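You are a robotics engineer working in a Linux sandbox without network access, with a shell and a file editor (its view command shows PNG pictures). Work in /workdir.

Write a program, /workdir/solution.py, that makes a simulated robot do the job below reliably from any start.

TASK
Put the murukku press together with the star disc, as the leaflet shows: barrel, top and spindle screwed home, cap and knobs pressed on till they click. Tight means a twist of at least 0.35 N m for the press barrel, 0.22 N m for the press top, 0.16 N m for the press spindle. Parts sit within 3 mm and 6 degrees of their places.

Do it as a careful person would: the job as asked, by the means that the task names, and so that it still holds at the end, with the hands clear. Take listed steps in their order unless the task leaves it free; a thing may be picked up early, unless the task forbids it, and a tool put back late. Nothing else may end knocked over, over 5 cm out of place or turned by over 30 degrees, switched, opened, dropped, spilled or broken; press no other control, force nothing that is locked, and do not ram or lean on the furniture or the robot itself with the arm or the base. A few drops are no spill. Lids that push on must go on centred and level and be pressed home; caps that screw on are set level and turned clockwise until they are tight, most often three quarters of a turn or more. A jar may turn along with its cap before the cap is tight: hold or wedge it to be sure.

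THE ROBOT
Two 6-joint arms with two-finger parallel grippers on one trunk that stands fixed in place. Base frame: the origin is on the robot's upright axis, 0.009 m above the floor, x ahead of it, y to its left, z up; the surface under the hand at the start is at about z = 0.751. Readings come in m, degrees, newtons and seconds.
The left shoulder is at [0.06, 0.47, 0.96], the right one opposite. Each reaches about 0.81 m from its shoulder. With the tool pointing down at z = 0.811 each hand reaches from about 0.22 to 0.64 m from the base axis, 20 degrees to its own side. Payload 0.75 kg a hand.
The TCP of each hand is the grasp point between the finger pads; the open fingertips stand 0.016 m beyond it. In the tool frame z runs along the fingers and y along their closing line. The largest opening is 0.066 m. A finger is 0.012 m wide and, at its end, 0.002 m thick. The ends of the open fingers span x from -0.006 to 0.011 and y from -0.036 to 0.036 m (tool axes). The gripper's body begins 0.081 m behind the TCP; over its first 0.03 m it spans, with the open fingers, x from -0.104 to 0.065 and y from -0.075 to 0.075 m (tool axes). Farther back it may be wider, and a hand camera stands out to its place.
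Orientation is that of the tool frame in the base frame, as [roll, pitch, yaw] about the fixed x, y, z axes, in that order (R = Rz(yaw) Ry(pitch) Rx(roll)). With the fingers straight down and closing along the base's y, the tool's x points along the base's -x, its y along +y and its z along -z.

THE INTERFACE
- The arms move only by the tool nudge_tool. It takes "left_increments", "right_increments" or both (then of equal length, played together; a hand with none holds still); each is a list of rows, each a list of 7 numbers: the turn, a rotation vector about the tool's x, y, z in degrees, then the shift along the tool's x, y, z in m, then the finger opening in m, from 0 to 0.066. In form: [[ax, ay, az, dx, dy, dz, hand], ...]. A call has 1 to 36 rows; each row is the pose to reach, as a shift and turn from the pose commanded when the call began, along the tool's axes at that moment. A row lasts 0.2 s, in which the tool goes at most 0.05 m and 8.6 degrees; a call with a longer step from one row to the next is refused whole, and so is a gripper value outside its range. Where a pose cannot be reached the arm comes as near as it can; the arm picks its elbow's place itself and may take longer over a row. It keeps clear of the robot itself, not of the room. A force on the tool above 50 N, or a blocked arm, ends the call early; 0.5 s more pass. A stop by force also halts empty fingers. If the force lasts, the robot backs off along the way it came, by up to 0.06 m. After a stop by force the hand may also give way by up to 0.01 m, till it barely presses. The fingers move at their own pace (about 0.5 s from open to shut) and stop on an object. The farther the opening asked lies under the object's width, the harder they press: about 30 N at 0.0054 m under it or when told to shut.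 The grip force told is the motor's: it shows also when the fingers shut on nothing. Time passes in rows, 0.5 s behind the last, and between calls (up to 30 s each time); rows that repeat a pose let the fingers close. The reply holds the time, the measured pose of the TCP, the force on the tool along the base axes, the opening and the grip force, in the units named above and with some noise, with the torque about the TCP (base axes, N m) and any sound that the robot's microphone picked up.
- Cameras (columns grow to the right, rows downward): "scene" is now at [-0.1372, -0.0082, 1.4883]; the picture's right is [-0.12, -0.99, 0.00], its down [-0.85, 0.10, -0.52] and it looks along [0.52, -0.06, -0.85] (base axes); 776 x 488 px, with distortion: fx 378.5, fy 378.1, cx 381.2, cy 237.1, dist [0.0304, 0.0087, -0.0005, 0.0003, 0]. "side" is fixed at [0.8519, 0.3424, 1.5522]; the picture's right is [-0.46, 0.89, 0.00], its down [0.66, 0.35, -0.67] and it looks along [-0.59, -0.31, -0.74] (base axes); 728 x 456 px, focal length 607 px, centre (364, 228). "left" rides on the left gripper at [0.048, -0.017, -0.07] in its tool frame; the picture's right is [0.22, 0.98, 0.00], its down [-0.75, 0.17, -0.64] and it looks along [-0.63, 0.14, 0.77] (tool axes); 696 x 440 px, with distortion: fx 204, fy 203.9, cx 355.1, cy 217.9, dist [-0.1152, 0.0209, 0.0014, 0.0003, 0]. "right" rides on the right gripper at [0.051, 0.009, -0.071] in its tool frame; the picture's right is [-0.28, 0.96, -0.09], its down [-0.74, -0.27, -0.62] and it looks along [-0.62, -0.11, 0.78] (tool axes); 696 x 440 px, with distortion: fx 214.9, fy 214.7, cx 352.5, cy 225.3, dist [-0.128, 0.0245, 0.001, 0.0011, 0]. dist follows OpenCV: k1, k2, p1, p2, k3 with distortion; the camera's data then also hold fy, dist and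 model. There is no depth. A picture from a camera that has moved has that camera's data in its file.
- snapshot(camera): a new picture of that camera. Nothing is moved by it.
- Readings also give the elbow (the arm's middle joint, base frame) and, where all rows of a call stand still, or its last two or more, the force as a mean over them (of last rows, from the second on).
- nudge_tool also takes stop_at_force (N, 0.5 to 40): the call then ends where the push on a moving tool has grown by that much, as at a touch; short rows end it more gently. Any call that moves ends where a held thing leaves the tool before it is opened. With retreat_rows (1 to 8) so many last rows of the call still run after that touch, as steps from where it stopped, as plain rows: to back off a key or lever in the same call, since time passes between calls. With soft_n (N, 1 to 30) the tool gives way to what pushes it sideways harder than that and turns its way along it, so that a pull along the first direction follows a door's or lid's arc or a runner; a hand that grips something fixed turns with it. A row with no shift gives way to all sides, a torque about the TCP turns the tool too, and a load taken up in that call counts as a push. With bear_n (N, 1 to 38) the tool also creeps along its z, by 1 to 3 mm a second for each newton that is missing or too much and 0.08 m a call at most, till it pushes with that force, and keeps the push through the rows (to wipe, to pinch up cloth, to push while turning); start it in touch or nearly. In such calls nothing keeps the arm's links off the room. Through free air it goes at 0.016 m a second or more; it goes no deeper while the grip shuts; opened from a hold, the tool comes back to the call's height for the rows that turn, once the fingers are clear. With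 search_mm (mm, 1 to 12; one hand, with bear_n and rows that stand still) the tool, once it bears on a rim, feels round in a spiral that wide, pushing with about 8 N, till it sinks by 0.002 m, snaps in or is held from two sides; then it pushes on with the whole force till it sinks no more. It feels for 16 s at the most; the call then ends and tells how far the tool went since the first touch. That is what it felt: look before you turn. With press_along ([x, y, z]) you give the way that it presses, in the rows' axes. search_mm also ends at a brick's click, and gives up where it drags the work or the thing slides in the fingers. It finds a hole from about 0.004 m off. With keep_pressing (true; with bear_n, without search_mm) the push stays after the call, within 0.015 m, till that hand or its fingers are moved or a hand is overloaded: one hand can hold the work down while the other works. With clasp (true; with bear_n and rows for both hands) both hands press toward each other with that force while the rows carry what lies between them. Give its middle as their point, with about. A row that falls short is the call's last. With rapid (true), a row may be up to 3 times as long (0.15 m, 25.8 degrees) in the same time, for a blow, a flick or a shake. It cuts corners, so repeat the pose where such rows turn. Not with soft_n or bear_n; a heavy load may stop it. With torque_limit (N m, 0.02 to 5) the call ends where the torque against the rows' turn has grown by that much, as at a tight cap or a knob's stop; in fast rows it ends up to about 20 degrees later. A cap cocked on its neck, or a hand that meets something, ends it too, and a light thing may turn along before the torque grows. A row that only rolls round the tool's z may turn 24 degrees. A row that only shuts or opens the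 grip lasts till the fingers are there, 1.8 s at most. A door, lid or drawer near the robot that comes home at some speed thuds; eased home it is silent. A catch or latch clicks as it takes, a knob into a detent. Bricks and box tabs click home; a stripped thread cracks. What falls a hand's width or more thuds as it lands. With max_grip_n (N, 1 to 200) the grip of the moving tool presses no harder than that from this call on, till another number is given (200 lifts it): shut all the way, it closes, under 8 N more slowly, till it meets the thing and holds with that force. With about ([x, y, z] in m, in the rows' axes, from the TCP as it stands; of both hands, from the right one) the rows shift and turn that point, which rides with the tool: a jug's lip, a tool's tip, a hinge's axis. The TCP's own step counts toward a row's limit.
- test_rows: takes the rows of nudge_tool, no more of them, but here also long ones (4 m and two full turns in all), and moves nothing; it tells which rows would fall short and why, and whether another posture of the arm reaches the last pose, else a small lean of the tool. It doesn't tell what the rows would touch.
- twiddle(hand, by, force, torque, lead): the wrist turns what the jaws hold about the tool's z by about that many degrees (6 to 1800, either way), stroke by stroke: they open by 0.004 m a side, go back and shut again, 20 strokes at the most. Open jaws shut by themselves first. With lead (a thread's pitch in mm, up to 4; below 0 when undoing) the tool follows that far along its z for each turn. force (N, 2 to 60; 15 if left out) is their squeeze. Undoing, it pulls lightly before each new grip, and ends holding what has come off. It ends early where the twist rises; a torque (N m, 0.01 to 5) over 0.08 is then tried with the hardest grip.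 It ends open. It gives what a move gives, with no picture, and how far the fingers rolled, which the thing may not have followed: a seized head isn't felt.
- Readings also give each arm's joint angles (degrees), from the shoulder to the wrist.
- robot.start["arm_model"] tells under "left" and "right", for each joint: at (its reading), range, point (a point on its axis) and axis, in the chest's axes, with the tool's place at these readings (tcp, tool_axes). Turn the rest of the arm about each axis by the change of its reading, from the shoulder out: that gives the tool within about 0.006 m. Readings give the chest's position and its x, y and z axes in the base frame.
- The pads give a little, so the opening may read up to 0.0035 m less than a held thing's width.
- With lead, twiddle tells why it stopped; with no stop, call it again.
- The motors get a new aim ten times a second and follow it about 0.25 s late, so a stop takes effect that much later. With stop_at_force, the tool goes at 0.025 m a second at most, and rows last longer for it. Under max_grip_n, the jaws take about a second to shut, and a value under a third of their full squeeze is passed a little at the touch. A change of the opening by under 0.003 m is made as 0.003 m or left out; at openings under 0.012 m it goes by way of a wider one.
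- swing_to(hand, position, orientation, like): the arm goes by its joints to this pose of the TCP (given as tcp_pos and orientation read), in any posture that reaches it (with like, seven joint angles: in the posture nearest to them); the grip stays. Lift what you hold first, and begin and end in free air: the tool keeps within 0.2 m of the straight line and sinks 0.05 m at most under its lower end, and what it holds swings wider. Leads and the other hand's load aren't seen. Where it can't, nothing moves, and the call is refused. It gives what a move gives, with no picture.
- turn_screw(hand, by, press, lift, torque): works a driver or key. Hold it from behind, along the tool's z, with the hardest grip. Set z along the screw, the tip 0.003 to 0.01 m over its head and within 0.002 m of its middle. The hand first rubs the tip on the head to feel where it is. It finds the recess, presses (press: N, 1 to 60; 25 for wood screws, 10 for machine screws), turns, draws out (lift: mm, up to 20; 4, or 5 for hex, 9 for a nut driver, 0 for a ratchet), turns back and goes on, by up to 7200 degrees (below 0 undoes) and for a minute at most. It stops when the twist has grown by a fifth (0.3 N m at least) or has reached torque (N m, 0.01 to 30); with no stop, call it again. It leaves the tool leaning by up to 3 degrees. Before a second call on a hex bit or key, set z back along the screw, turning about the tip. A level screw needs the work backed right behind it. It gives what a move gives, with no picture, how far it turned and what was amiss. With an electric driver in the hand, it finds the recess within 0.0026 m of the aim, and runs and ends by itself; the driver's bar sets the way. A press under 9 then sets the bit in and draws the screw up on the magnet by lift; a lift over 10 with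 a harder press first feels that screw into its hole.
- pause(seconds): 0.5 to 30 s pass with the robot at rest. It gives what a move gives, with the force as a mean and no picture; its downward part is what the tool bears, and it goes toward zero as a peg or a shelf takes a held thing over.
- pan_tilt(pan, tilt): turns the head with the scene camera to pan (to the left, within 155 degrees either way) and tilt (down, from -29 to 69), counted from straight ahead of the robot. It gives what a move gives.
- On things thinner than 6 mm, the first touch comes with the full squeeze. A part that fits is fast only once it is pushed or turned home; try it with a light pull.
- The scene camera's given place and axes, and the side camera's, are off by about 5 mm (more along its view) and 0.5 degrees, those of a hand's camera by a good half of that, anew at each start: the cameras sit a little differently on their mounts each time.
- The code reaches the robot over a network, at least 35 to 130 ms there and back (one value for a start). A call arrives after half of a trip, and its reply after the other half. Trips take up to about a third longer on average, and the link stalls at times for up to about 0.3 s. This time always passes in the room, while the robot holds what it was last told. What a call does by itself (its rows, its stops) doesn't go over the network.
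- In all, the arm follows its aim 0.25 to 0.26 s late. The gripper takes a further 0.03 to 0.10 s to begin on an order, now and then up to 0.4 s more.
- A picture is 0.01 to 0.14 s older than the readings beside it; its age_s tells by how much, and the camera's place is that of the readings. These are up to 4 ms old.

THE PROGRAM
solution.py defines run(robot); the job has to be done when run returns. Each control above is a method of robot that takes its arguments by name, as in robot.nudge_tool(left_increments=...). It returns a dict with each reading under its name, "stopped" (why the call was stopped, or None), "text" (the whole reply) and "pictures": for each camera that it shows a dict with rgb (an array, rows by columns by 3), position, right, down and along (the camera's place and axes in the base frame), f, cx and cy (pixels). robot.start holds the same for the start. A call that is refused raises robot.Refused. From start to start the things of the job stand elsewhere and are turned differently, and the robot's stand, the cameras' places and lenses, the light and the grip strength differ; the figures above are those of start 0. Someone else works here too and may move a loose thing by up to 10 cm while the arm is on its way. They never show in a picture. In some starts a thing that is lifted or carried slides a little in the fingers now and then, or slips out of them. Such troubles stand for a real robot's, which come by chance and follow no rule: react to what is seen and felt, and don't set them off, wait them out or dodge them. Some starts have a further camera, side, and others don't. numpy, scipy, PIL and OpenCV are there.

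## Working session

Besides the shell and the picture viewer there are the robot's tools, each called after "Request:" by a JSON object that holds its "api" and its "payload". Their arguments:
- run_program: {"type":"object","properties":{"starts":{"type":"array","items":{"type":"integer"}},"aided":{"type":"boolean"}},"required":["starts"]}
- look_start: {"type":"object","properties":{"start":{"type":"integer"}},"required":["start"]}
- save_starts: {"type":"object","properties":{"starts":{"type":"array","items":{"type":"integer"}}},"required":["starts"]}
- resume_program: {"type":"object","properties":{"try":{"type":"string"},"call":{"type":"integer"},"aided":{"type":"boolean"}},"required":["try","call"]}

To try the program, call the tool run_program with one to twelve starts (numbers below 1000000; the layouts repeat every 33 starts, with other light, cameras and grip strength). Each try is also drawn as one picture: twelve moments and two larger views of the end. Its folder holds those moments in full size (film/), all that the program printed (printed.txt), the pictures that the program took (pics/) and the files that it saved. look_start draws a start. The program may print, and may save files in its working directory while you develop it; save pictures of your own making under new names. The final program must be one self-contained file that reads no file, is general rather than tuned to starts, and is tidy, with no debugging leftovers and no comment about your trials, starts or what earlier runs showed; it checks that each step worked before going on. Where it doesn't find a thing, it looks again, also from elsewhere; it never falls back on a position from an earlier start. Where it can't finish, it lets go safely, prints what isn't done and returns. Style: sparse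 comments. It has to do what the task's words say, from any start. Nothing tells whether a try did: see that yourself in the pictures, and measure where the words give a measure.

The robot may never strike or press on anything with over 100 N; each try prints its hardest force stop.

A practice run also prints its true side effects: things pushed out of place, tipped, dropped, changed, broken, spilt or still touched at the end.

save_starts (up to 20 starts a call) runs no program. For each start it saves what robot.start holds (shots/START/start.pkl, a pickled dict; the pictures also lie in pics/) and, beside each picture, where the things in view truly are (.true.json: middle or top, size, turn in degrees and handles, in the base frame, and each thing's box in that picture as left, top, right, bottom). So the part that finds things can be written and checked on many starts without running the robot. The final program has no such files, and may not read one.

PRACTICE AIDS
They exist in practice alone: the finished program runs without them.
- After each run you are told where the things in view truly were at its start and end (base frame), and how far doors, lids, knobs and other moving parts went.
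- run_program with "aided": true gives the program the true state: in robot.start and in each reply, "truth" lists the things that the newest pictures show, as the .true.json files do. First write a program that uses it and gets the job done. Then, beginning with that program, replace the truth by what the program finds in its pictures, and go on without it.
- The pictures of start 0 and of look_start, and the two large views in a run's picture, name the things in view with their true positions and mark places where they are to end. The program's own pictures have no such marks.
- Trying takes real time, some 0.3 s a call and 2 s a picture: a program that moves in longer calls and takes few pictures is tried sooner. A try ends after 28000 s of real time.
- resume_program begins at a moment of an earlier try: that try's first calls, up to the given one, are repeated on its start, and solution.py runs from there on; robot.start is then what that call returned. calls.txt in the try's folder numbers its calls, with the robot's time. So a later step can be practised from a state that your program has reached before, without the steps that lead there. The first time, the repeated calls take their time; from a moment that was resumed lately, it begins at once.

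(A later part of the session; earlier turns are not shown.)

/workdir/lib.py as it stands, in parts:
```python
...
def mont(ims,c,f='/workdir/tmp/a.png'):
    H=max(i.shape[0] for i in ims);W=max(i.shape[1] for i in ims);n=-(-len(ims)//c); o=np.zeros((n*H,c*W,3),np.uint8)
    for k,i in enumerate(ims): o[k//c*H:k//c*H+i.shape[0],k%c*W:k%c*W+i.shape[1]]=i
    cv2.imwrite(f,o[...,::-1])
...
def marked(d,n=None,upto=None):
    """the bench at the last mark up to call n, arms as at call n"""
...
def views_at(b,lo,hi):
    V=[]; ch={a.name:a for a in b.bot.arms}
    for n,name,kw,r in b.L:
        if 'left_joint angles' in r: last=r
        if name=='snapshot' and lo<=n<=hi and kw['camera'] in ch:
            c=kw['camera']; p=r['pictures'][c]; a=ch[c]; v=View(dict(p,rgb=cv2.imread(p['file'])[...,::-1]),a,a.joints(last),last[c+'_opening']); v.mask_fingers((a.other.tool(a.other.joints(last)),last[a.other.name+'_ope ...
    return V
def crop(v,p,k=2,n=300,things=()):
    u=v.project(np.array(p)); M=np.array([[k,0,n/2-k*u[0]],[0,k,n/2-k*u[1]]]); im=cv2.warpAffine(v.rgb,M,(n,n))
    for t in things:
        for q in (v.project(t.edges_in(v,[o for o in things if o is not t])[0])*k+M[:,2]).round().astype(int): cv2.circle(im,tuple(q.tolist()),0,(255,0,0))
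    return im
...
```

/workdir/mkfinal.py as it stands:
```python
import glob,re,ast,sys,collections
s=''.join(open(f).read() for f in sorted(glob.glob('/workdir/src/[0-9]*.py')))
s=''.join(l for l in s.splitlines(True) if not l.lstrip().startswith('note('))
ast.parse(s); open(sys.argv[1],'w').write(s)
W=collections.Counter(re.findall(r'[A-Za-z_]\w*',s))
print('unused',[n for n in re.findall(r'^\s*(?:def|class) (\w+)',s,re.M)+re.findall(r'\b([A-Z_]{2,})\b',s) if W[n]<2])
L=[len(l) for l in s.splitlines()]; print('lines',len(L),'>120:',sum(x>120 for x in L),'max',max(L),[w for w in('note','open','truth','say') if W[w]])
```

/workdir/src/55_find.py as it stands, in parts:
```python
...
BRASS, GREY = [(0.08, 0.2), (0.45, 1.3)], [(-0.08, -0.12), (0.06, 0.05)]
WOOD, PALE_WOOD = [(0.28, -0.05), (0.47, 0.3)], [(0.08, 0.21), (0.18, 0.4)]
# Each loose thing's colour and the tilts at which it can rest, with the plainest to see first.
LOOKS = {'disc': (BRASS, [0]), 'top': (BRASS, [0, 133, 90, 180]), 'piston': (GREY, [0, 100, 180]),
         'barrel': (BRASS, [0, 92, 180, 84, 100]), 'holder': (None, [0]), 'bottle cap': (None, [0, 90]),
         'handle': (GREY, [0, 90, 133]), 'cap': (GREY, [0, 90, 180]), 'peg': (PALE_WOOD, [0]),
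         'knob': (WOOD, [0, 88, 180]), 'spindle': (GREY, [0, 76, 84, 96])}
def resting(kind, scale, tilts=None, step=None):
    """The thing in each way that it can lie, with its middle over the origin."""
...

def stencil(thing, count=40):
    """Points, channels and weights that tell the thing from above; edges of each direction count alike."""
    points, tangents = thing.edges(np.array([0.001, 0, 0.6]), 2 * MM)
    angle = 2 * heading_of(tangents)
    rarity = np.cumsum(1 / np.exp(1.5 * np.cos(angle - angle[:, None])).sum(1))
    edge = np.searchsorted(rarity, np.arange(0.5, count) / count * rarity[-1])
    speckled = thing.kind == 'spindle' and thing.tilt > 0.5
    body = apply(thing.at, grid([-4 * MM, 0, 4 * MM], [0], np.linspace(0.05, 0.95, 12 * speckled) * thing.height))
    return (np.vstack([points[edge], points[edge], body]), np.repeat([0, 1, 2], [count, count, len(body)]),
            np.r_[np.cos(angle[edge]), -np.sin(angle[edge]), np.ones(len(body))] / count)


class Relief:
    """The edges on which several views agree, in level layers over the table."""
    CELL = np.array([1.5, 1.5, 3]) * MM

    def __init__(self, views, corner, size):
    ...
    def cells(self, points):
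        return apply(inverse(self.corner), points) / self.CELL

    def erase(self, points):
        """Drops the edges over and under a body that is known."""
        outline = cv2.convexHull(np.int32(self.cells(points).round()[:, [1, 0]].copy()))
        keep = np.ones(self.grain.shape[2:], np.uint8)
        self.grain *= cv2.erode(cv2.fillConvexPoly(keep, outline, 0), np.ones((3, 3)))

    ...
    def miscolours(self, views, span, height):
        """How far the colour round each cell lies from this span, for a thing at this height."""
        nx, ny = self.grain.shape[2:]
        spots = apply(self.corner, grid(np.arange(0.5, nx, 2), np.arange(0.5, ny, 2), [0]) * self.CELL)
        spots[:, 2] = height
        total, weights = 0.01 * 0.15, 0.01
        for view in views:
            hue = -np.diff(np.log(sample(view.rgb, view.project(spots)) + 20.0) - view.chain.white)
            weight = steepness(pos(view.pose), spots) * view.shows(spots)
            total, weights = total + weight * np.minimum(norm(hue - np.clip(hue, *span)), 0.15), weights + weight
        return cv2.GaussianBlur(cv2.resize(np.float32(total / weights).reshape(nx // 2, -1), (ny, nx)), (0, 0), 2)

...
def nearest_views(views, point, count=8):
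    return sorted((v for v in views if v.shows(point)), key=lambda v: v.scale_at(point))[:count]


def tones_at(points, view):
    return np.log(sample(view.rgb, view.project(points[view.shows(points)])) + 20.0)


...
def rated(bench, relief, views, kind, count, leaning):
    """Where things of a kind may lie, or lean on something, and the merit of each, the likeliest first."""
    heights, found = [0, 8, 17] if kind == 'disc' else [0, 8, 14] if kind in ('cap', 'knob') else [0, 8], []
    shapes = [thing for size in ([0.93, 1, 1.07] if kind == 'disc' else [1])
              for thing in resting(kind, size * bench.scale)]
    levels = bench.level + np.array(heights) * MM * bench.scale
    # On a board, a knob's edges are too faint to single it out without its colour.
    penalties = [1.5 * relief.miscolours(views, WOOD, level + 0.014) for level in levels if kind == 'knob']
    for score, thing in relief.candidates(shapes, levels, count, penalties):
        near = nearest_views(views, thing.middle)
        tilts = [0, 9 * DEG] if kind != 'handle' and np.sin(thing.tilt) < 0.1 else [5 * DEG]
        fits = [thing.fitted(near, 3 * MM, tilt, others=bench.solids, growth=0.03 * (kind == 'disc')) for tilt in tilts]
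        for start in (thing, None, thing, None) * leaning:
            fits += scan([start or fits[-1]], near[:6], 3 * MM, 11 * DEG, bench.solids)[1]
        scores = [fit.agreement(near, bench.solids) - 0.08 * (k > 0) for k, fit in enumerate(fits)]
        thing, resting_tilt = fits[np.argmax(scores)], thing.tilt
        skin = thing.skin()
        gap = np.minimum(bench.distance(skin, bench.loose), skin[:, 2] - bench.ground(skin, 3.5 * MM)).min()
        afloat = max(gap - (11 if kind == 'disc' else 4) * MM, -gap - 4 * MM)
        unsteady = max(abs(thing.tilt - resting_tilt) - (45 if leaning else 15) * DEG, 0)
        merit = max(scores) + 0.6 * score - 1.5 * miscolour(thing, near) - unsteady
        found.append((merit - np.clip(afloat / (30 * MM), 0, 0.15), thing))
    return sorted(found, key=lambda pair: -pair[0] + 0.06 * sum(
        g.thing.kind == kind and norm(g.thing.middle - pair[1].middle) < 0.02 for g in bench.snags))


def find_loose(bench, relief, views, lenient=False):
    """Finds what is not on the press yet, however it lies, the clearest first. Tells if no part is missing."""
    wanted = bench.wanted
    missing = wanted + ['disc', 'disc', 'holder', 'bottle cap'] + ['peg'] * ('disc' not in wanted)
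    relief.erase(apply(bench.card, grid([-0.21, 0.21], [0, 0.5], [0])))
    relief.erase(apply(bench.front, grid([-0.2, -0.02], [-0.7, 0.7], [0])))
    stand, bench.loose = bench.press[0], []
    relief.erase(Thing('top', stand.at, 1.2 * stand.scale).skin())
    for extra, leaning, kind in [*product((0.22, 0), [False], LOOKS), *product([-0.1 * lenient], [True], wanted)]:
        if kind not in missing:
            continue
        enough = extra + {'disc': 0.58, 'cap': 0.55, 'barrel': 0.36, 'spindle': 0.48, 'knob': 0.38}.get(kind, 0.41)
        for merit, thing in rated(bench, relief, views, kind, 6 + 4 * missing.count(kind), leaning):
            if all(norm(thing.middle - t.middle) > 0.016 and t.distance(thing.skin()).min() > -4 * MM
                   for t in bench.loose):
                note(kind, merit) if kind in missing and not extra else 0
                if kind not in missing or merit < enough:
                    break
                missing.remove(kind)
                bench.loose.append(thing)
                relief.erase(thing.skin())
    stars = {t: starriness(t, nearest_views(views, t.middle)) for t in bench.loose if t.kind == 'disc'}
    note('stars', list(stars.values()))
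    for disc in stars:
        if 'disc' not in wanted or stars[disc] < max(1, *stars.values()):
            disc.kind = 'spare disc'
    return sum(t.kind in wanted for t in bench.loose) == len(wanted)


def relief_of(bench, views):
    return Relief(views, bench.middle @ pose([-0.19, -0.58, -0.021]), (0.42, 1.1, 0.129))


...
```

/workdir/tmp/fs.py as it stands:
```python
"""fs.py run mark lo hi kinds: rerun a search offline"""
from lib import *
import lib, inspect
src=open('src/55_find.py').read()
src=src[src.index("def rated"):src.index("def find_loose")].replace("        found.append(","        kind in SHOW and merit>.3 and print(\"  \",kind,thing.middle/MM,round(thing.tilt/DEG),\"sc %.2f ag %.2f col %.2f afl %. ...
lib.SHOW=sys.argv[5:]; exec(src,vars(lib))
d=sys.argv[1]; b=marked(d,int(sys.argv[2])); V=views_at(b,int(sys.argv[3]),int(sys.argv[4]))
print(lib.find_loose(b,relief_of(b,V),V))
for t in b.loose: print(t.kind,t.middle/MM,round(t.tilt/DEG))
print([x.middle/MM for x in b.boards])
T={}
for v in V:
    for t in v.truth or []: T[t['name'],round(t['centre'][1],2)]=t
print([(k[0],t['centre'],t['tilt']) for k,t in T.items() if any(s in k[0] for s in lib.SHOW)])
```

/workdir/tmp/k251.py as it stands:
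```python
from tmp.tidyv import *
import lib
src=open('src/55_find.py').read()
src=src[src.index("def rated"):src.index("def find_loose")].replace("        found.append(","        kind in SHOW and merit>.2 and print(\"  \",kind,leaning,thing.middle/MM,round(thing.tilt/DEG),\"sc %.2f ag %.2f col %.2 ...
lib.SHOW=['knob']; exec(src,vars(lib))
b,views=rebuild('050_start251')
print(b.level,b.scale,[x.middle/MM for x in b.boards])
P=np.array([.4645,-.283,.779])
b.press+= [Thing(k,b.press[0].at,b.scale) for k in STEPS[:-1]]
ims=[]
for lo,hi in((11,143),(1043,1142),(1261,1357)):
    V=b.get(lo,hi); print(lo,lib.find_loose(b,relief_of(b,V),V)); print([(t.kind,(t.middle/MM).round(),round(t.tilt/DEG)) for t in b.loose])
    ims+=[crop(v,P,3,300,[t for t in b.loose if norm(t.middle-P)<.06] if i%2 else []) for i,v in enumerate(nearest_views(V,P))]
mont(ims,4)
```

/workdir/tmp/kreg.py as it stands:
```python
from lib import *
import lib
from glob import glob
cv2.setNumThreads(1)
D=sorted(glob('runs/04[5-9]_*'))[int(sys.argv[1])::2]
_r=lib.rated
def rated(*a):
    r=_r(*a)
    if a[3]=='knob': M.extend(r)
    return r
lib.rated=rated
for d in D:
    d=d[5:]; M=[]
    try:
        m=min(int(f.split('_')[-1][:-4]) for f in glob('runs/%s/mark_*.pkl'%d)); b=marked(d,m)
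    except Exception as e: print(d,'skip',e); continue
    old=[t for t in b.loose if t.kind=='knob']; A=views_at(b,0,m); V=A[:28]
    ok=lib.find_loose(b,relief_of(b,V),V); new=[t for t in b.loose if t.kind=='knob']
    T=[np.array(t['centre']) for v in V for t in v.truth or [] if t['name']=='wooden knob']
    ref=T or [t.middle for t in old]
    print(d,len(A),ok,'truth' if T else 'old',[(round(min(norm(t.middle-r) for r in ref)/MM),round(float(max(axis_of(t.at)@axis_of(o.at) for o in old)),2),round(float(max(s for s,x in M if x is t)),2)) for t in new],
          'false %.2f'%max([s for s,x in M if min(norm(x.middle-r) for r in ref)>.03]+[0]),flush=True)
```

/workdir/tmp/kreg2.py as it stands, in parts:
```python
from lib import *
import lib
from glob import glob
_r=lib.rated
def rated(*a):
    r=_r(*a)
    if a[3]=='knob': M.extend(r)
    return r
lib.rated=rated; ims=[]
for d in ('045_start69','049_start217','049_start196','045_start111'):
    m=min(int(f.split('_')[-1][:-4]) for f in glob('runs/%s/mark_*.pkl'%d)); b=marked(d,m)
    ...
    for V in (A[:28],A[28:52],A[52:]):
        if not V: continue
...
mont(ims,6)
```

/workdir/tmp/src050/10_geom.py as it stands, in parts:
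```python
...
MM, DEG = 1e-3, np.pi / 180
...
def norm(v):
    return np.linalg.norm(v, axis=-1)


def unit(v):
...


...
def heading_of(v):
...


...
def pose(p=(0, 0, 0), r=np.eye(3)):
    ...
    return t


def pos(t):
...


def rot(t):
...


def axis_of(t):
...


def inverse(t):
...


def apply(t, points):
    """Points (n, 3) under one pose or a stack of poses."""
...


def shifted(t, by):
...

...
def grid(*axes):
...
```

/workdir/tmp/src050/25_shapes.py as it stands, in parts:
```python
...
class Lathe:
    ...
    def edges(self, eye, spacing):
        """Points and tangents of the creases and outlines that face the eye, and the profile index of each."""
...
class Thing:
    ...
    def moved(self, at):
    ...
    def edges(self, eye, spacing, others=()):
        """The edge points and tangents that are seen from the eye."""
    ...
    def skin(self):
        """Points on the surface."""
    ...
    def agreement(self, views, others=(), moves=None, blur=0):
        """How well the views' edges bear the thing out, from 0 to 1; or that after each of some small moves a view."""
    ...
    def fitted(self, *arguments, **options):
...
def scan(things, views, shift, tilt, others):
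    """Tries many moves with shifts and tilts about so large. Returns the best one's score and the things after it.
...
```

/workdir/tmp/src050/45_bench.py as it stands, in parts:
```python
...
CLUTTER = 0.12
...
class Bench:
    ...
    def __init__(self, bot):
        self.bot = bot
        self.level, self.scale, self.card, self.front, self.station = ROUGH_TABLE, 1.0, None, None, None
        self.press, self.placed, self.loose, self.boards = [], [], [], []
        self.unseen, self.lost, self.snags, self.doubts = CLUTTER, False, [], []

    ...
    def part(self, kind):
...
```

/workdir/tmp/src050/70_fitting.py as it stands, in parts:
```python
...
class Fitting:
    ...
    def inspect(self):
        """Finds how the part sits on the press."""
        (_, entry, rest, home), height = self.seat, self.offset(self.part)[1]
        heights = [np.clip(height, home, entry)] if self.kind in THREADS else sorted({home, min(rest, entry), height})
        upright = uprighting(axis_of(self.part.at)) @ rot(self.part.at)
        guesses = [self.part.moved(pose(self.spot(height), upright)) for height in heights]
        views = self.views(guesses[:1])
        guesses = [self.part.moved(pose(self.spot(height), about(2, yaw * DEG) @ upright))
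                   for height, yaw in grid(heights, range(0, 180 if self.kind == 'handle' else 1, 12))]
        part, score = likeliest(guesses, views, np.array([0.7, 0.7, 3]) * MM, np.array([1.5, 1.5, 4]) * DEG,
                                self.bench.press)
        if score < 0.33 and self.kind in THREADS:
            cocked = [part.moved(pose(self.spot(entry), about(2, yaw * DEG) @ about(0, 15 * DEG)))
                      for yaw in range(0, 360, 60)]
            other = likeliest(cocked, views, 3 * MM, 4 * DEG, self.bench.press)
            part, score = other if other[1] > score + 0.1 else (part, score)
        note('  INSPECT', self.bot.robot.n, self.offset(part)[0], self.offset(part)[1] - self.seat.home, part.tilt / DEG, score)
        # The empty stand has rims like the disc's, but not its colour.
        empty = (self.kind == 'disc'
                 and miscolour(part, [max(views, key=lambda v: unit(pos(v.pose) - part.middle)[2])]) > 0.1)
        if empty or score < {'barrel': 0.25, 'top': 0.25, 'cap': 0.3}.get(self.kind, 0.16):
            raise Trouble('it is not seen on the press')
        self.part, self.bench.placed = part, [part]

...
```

View /workdir/tmp/a.png

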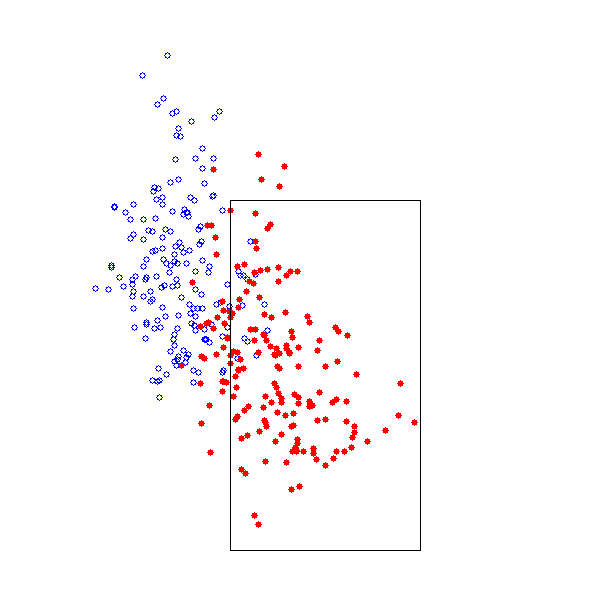

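```bash
cd /workdir && grep -n "miscolour" src/*.py | cut -c1-170 && PYTHONPATH=. python - <<'EOF'
from tmp.ed import *
sub('55',"WOOD, PALE_WOOD = [(0.28, -0.05), (0.47, 0.3)]","WOOD, PALE_WOOD = [(0.26, -0.05), (0.47, 0.33)]")
fun('55','miscolour','''
def hue_of(thing, views):
    """The thing's redness and yellowness against the leaflet's white."""
    points = thing.middle + 0.6 * (thing.skin() - thing.middle)
    return np.median(-np.diff(np.vstack([tones_at(points, v) - v.chain.white for v in views] + [0 * X])), 0)


def miscolour(hue, span):
    return 0 if span is None else norm(hue - np.clip(hue, *span))
''')
sub('55',"np.minimum(norm(hue - np.clip(hue, *span)), 0.15)","np.minimum(miscolour(hue, span), 0.15)")
sub('55',"""    levels = bench.level + np.array(heights) * MM * bench.scale
""","""    levels, span = bench.level + np.array(heights) * MM * bench.scale, bench.colours.get(kind, LOOKS[kind][0])
""")
sub('55',"relief.miscolours(views, WOOD,","relief.miscolours(views, span,")
sub('55',"1.5 * miscolour(thing, near)","1.5 * miscolour(hue_of(thing, near), span)")
sub('55',"""                relief.erase(thing.skin())
    stars""","""                relief.erase(thing.skin())
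                if kind == 'knob' and merit > 0.5:
                    hue = hue_of(thing, nearest_views(views, thing.middle))
                    bench.colours.setdefault(kind, hue + [(-0.04, -0.07), (0.08, 0.07)])
    stars""")
sub('45',"""        self.unseen, self.lost, self.snags, self.doubts = CLUTTER, False, [], []""","""        self.unseen, self.lost, self.snags, self.doubts, self.colours = CLUTTER, False, [], [], {}""")
sub('70',"""        empty = (self.kind == 'disc'
                 and miscolour(part, [max(views, key=lambda v: unit(pos(v.pose) - part.middle)[2])]) > 0.1)""",
"""        steepest = max(views, key=lambda v: unit(pos(v.pose) - part.middle)[2])
        empty = self.kind == 'disc' and miscolour(hue_of(part, [steepest]), BRASS) > 0.1""")
EOF
grep -n "miscolour" src/*.py | cut -c1-170
sed -i 's/miscolour(thing,near)/miscolour(hue_of(thing,near),span)/' tmp/k251.py tmp/fs.py
sed -i "s/for d in ('045_start69','049_start217','049_start196','045_start111')/for d in ('049_start217','049_start196')/" tmp/kreg2.py
(timeout 560 ./py tmp/k251.py > tmp/o1.txt 2>&1 & timeout 560 ./py tmp/kreg2.py; wait); cut -c1-110 tmp/o1.txt | uniq
```

```text
src/55_find.py:98:    def miscolours(self, views, span, height):
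src/55_find.py:154:def miscolour(thing, views):
src/55_find.py:198:    penalties = [1.5 * relief.miscolours(views, WOOD, level + 0.014) for level in levels if kind == 'knob']
src/55_find.py:211:        merit = max(scores) + 0.6 * score - 1.5 * miscolour(thing, near) - unsteady
src/70_fitting.py:205:                 and miscolour(part, [max(views, key=lambda v: unit(pos(v.pose) - part.middle)[2])]) > 0.1)
src/55_find.py:98:    def miscolours(self, views, span, height):
src/55_find.py:107:            total, weights = total + weight * np.minimum(miscolour(hue, span), 0.15), weights + weight
src/55_find.py:160:def miscolour(hue, span):
src/55_find.py:200:    penalties = [1.5 * relief.miscolours(views, span, level + 0.014) for level in levels if kind == 'knob']
src/55_find.py:213:        merit = max(scores) + 0.6 * score - 1.5 * miscolour(hue_of(thing, near), span) - unsteady
src/70_fitting.py:205:        empty = self.kind == 'disc' and miscolour(hue_of(part, [steepest]), BRASS) > 0.1
049_start217 old [(array([ 552., -138.,  763.]), 83, 28), (array([ 406., -265.,  772.]), 90, -29)]
  False ['cap'] [(array([ 552., -138.,  764.]), 83, 27), (array([ 405., -265.,  772.]), 88, 141)]
     [(0.56, [405.0, -265.0, 772.0], 88), (0.45, [408.0, -262.0, 773.0], 87), (0.42, [407.0, -264.0, 772.0], 88), (0.31, [412.0, -264.0, 772.0], 82), (0.3, [410.0, -264.0, 778.0], 91)]
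  False ['cap'] [(array([ 552., -138.,  764.]), 83, 27), (array([ 405., -266.,  771.]), 88, 142)]
     [(0.67, [405.0, -266.0, 771.0], 88), (0.47, [406.0, -265.0, 771.0], 90), (0.32, [405.0, -261.0, 771.0], 89), (0.18, [400.0, -263.0, 766.0], 0), (0.09, [347.0, -64.0, 764.0], 86)]
  True [] [(array([ 552., -138.,  763.]), 83, 28), (array([ 406., -265.,  772.]), 90, -29)]
     [(0.46, [406.0, -265.0, 772.0], 90), (0.46, [406.0, -265.0, 772.0], 90), (0.41, [408.0, -262.0, 772.0], 88), (0.41, [408.0, -262.0, 772.0], 88), (0.23, [411.0, -262.0, 777.0], 87)]
049_start196 old [(array([ 241., -422.,  764.]), 87, 81)]
  False ['knob'] [(array([ 241., -422.,  764.]), 89, 82)]
     [(0.24, [426.0, -413.0, 763.0], 86), (0.24, [426.0, -413.0, 763.0], 86), (0.24, [426.0, -413.0, 763.0], 86), (0.23, [458.0, 85.0, 776.0], 89), (0.2, [303.0, 175.0, 765.0], 91)]
  False ['knob'] [(array([ 241., -422.,  765.]), 89, 82)]
     [(0.27, [293.0, 33.0, 759.0], 93), (0.27, [293.0, 33.0, 759.0], 93), (0.27, [293.0, 33.0, 759.0], 93), (0.27, [293.0, 33.0, 759.0], 93), (0.25, [299.0, 29.0, 759.0], 93)]
  False ['knob'] [(array([ 241., -422.,  764.]), 87, 81)]
     [(0.24, [298.0, 30.0, 765.0], 86), (0.24, [298.0, 30.0, 765.0], 86), (0.24, [298.0, 30.0, 765.0], 86), (0.24, [298.0, 30.0, 765.0], 86), (0.21, [470.0, 206.0, 765.0], 92)]
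0.756522326902832 1.03025902189444 [array([388.94,  87.77, 760.52]), array([ 384.33, -377.1 ,  760.52])]
   knob False [ 262.25 -446.6   775.5 ] 89 sc 0.33 ag 0.61 col 0.00 afl -3.0 => 0.81
   knob False [ 274.42 -445.09  768.71] 85 sc 0.27 ag 0.27 col 0.00 afl 3.3 => 0.44
   knob False [ 261.92 -447.16  775.71] 89 sc 0.19 ag 0.39 col 0.00 afl -3.4 => 0.50
   knob False [ 269.46 -445.23  767.  ] 89 sc 0.18 ag 0.20 col 0.00 afl 5.4 => 0.30
   knob False [ 466.73 -286.49  776.73] 88 sc 0.16 ag 0.38 col 0.00 afl -3.6 => 0.48
   knob False [ 467.88 -288.15  780.79] 88 sc 0.16 ag 0.13 col 0.00 afl 0.8 => 0.22
   knob False [318.35 125.84 764.37] 89 sc 0.15 ag 0.22 col 0.05 afl 8.0 => 0.23
   knob False [ 466.86 -286.42  776.32] 91 sc 0.14 ag 0.22 col 0.00 afl -3.4 => 0.30
   knob False [458.49  -2.75 760.24] 93 sc 0.14 ag 0.23 col 0.05 afl 12.6 => 0.24
11 True
[('spare disc', array([347., 162., 773.]), 0), ('spare disc', array([344.,  94., 773.]), 0), ('holder', array(
   knob False [ 466.85 -286.01  776.1 ] 89 sc 0.12 ag 0.36 col 0.01 afl -3.7 => 0.42
1043 True
[('spare disc', array([347., 162., 774.]), 0), ('spare disc', array([338.,  19., 774.]), 0), ('holder', array(
   knob False [ 466.65 -285.89  776.05] 89 sc 0.14 ag 0.38 col 0.00 afl -3.6 => 0.47
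   knob False [ 466.43 -285.73  777.02] 90 sc 0.11 ag 0.18 col 0.00 afl -2.8 => 0.25
   knob False [314.35   1.53 762.02] 93 sc 0.10 ag 0.28 col 0.07 afl 10.8 => 0.23
   knob False [ 466.65 -285.89  776.05] 89 sc 0.14 ag 0.38 col 0.00 afl -3.6 => 0.47
   knob False [ 466.43 -285.73  777.02] 90 sc 0.11 ag 0.18 col 0.00 afl -2.8 => 0.25
   knob False [314.35   1.53 762.02] 93 sc 0.10 ag 0.28 col 0.07 afl 10.8 => 0.23
1261 True
[('spare disc', array([347., 162., 774.]), 0), ('spare disc', array([338.,  19., 774.]), 0), ('holder', array(
```

```bash
cd /workdir && cat > tmp/k196.py <<'EOF'
from lib import *
import lib
from glob import glob
d='049_start196'; m=min(int(f.split('_')[-1][:-4]) for f in glob('runs/%s/mark_*.pkl'%d))
b=marked(d,m); P=np.array([.446,-.272,.775]); C=views_at(b,1502,1522); print(len(C))
s,(T,)=max((scan([t.moved(shifted(t.at,np.r_[P[:2],b.level+.008]))],C,4*MM,5*DEG,[]) for t in resting('knob',b.scale,[88],20*DEG)),key=lambda x:x[0])
print(s,T.middle/MM,T.tilt/DEG,b.level)
A=views_at(b,0,m); ims=[crop(v,T.middle,1.5,200,[T]) for v in C[:4]]; ims+=ims[:6-len(ims)]
span=np.array([.24,.22])+[(-0.04, -0.07), (0.08, 0.07)]
for V in (A[:28],A[28:52],A[52:],views_at(b,1089,1190),views_at(b,1402,1501)):
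    near=nearest_views(V,P); t=T.fitted(near,1*MM,1*DEG,(1.5,1))
    R=relief_of(b,V); i,j,k=R.cells(t.middle).round().astype(int); pm=R.miscolours(V,span,b.level+.022)
    F=pose(t.middle*[1,1,0]+b.level*Z,rot(R.corner)); pts,ch,w=stencil(t.moved(inverse(F)@t.at)); c=R.cells(apply(F,pts)).round().astype(int)
    print('ag %.2f %.2f relief %.2f pen %.3f'%(T.agreement(near),t.agreement(near),(R.grain[c[:,2],ch,c[:,0],c[:,1]]*w).sum(),pm[i,j]),t.middle/MM,hue_of(t,near))
    ims+=[crop(v,t.middle,3,200,[t] if k%2 else []) for k,v in enumerate(near[:4])]
    for g in (np.hypot(*R.grain[k,:2,i-25:i+25,j-25:j+25])*400,pm[i-25:i+25,j-25:j+25]*1700): ims.append(cv2.resize(np.dstack([np.uint8(np.clip(g,0,255))]*3),None,fx=4,fy=4))
mont(ims,6)
EOF
timeout 570 ./py tmp/k196.py
```

```text
3
0.417905119235397 [ 445.97 -277.33  772.25] 86.4824456243829 0.7536121526273799
ag 0.28 0.35 relief 0.16 pen 0.029 [ 446.95 -277.09  772.62] [0.22 0.17]
ag 0.21 0.28 relief 0.12 pen 0.037 [ 446.75 -277.24  773.21] [0.22 0.16]
ag 0.26 0.31 relief 0.10 pen 0.039 [ 446.82 -277.41  773.08] [0.21 0.15]
ag 0.32 0.33 relief 0.16 pen 0.035 [ 446.   -277.18  771.66] [0.21 0.17]
ag 0.31 0.31 relief 0.12 pen 0.035 [ 446.12 -277.25  771.31] [0.21 0.15]
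```

View /workdir/tmp/a.png

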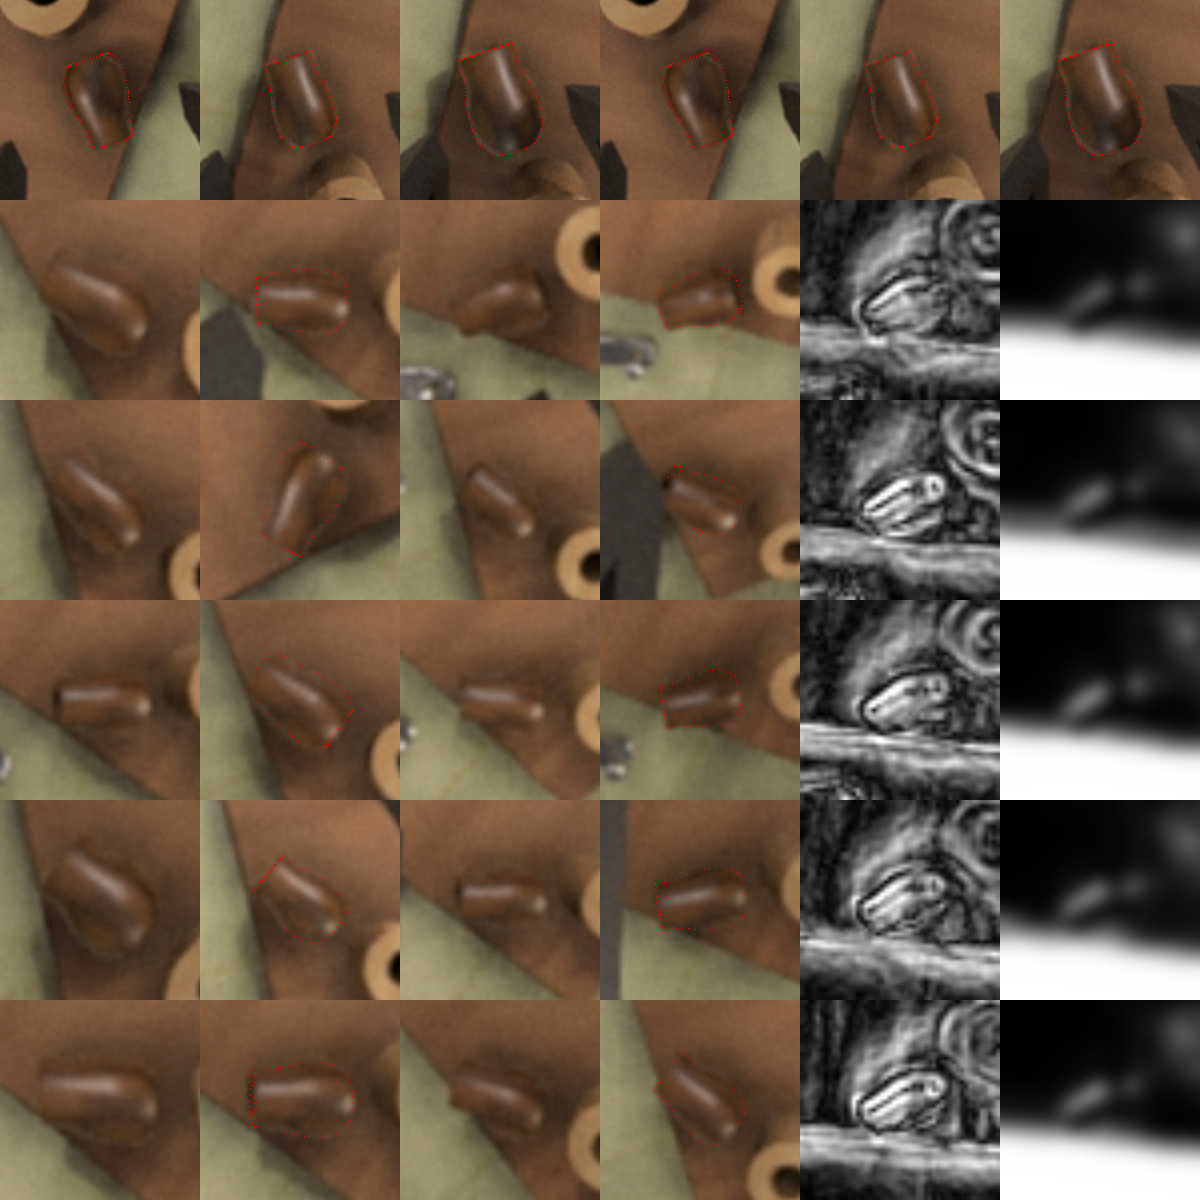

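```bash
cd /workdir && PYTHONPATH=. python - <<'EOF'
from tmp.ed import *
fun('55','stencil','''
def stencil(thing, count=40):
    """Points, channels and weights that tell the thing from above; edges of each direction count alike."""
    points, tangents = thing.edges(np.array([0.001, 0, 0.6]), 2 * MM)
    angle = 2 * heading_of(tangents)
    rarity = np.cumsum(1 / np.exp(1.5 * np.cos(angle - angle[:, None])).sum(1))
    edge = np.searchsorted(rarity, np.arange(0.5, count) / count * rarity[-1])
    # Lying, the spindle's thread glitters, and a knob's gloss runs along it.
    speckled, glossy = (thing.kind == kind and np.sin(thing.tilt) > 0.5 for kind in ('spindle', 'knob'))
    body = apply(thing.at, grid([-4 * MM, 0, 4 * MM], [0], np.linspace(0.05, 0.95, 12 * speckled) * thing.height))
    ridge = apply(thing.at, grid([-4.5, -1.5, 1.5, 4.5], [6], np.linspace(3, 20, 4 * glossy)) * MM)
    points = np.vstack([points[edge], ridge])
    angle = np.r_[angle[edge], np.full(len(ridge), 2 * heading_of(axis_of(thing.at)))]
    return (np.vstack([points, points, body]), np.repeat([0, 1, 2], [len(points), len(points), len(body)]),
            np.r_[np.cos(angle), -np.sin(angle), np.ones(len(body))] / count)
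''')
EOF
(timeout 560 ./py tmp/k251.py > tmp/o1.txt 2>&1 & timeout 560 ./py tmp/kreg2.py; wait); cut -c1-110 tmp/o1.txt | uniq
```

```text
049_start217 old [(array([ 552., -138.,  763.]), 83, 28), (array([ 406., -265.,  772.]), 90, -29)]
  False ['cap'] [(array([ 552., -138.,  764.]), 83, 27), (array([ 405., -265.,  772.]), 88, 141)]
     [(0.61, [405.0, -265.0, 772.0], 88), (0.45, [407.0, -264.0, 772.0], 88), (0.21, [414.0, 403.0, 762.0], 90), (0.19, [388.0, 201.0, 763.0], 91), (0.17, [350.0, -261.0, 771.0], 84)]
  False ['cap'] [(array([ 552., -138.,  764.]), 83, 27), (array([ 405., -266.,  771.]), 88, 142)]
     [(0.71, [405.0, -266.0, 771.0], 88), (0.4, [406.0, -265.0, 776.0], 87), (0.34, [407.0, -267.0, 766.0], 94), (0.17, [411.0, -256.0, 766.0], 89), (0.16, [347.0, -256.0, 763.0], 88)]
  True [] [(array([ 552., -138.,  763.]), 83, 28), (array([ 405., -266.,  771.]), 90, 142)]
     [(0.59, [405.0, -266.0, 771.0], 90), (0.59, [405.0, -266.0, 771.0], 90), (0.45, [407.0, -264.0, 770.0], 87), (0.45, [407.0, -264.0, 770.0], 87), (0.25, [406.0, -268.0, 773.0], 89)]
049_start196 old [(array([ 241., -422.,  764.]), 87, 81)]
  True [] [(array([ 241., -422.,  764.]), 89, 82), (array([ 447., -277.,  773.]), 90, -61)]
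     [(0.43, [447.0, -277.0, 773.0], 90), (0.38, [452.0, -275.0, 773.0], 88), (0.36, [447.0, -277.0, 773.0], 90), (0.3, [452.0, -275.0, 773.0], 88), (0.26, [426.0, -413.0, 763.0], 86)]
  True [] [(array([ 241., -422.,  765.]), 89, 82), (array([ 451., -275.,  768.]), 88, 111)]
     [(0.43, [451.0, -275.0, 768.0], 88), (0.43, [451.0, -275.0, 768.0], 88), (0.38, [449.0, -277.0, 771.0], 87), (0.38, [449.0, -277.0, 771.0], 87), (0.28, [293.0, 33.0, 759.0], 93)]
  True [] [(array([ 241., -422.,  764.]), 87, 81), (array([ 451., -274.,  771.]), 81, 112)]
     [(0.4, [451.0, -274.0, 771.0], 81), (0.4, [451.0, -274.0, 771.0], 81), (0.39, [449.0, -276.0, 772.0], 92), (0.39, [449.0, -276.0, 772.0], 92), (0.25, [298.0, 29.0, 765.0], 86)]
0.756522326902832 1.03025902189444 [array([388.94,  87.77, 760.52]), array([ 384.33, -377.1 ,  760.52])]
   knob False [ 262.25 -446.6   775.5 ] 89 sc 0.44 ag 0.61 col 0.00 afl -3.0 => 0.88
   knob False [ 275.68 -445.49  768.62] 85 sc 0.32 ag 0.27 col 0.02 afl 3.4 => 0.42
   knob False [ 466.68 -286.47  776.7 ] 88 sc 0.28 ag 0.37 col 0.00 afl -3.5 => 0.54
   knob False [ 261.92 -447.16  775.71] 89 sc 0.25 ag 0.39 col 0.00 afl -3.4 => 0.54
   knob False [ 271.02 -443.53  767.63] 87 sc 0.24 ag 0.24 col 0.00 afl 4.6 => 0.39
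   knob False [ 468.16 -287.98  779.31] 94 sc 0.23 ag 0.15 col 0.00 afl -0.5 => 0.29
   knob False [309.76   6.14 762.56] 86 sc 0.19 ag 0.20 col 0.05 afl 9.5 => 0.23
   knob False [371.46   2.81 766.13] 88 sc 0.18 ag 0.18 col 0.05 afl 6.2 => 0.21
   knob False [ 467.88 -288.15  780.79] 88 sc 0.17 ag 0.13 col 0.00 afl 0.8 => 0.23
11 True
[('spare disc', array([347., 162., 773.]), 0), ('spare disc', array([344.,  94., 773.]), 0), ('holder', array(
   knob False [ 466.78 -286.13  776.32] 88 sc 0.27 ag 0.36 col 0.00 afl -4.0 => 0.51
   knob False [ 467.42 -285.76  775.77] 87 sc 0.18 ag 0.15 col 0.01 afl -3.4 => 0.24
   knob False [309.51   7.26 760.78] 87 sc 0.16 ag 0.22 col 0.07 afl 11.4 => 0.22
   knob False [314.81   0.76 761.74] 90 sc 0.10 ag 0.30 col 0.08 afl 10.8 => 0.24
   knob False [ 466.78 -286.13  776.32] 88 sc 0.27 ag 0.36 col 0.00 afl -4.0 => 0.51
   knob False [ 467.42 -285.76  775.77] 87 sc 0.18 ag 0.15 col 0.01 afl -3.4 => 0.24
   knob False [309.51   7.26 760.78] 87 sc 0.16 ag 0.22 col 0.07 afl 11.4 => 0.22
   knob False [314.81   0.76 761.74] 90 sc 0.10 ag 0.30 col 0.08 afl 10.8 => 0.24
1043 True
[('spare disc', array([347., 162., 774.]), 0), ('spare disc', array([338.,  19., 774.]), 0), ('holder', array(
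   knob False [ 466.65 -285.89  776.05] 89 sc 0.26 ag 0.38 col 0.00 afl -3.6 => 0.54
   knob False [ 465.88 -284.93  776.37] 89 sc 0.18 ag 0.18 col 0.00 afl -3.4 => 0.30
   knob False [314.08   1.19 762.41] 91 sc 0.11 ag 0.25 col 0.07 afl 10.2 => 0.22
   knob False [ 466.65 -285.89  776.05] 89 sc 0.26 ag 0.38 col 0.00 afl -3.6 => 0.54
   knob False [ 465.88 -284.93  776.37] 89 sc 0.18 ag 0.18 col 0.00 afl -3.4 => 0.30
   knob False [314.08   1.19 762.41] 91 sc 0.11 ag 0.25 col 0.07 afl 10.2 => 0.22
1261 True
[('spare disc', array([347., 162., 774.]), 0), ('spare disc', array([338.,  19., 774.]), 0), ('holder', array(
```

```bash
cd /workdir && (./py tmp/kreg.py 0 > tmp/kreg0.txt 2>&1 &  ./py tmp/kreg.py 1 > tmp/kreg1.txt 2>&1; wait)
```

```text
Still running in the background as job /tmp/bash_jobs.1000/9226fa00468f (pid 20555).
```

```bash
cd /workdir && cat tmp/kreg?.txt | wc -l; sort tmp/kreg?.txt | grep -v "True old \[([01], 1.0, [0-9.]*), ([01], 1.0, [0-9.]*)\] false 0.[012]"; python mkfinal.py solution.py
```

```text
58
045_start111 76 False old [(0, 1.0, 0.82), (1, 1.0, 0.74)] false 0.26
045_start69 28 True old [(0, 1.0, 0.89), (1, 0.12, 0.62)] false 0.18
045_start90 28 True old [(1, 0.99, 0.71), (0, 1.0, 0.68)] false 0.21
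047_start177 76 True old [(0, 1.0, 0.88), (5, 0.99, 0.56)] false 0.18
047_start183 28 True old [(0, 1.0, 0.93), (0, 0.19, 0.46)] false 0.17
049_start196 76 True old [(0, 1.0, 0.73), (252, -0.79, 0.43)] false 0.43
049_start208 28 True old [(0, 1.0, 0.97), (0, 1.0, 0.68)] false 0.33
049_start211 28 True old [(0, 1.0, 0.94), (0, 1.0, 0.87)] false 0.35
049_start217 76 False old [(1, 1.0, 0.85), (1, -0.38, 0.61)] false 0.21
unused ['SIFT', 'RANSAC']
lines 2338 >120: 0 max 120 ['open']
```

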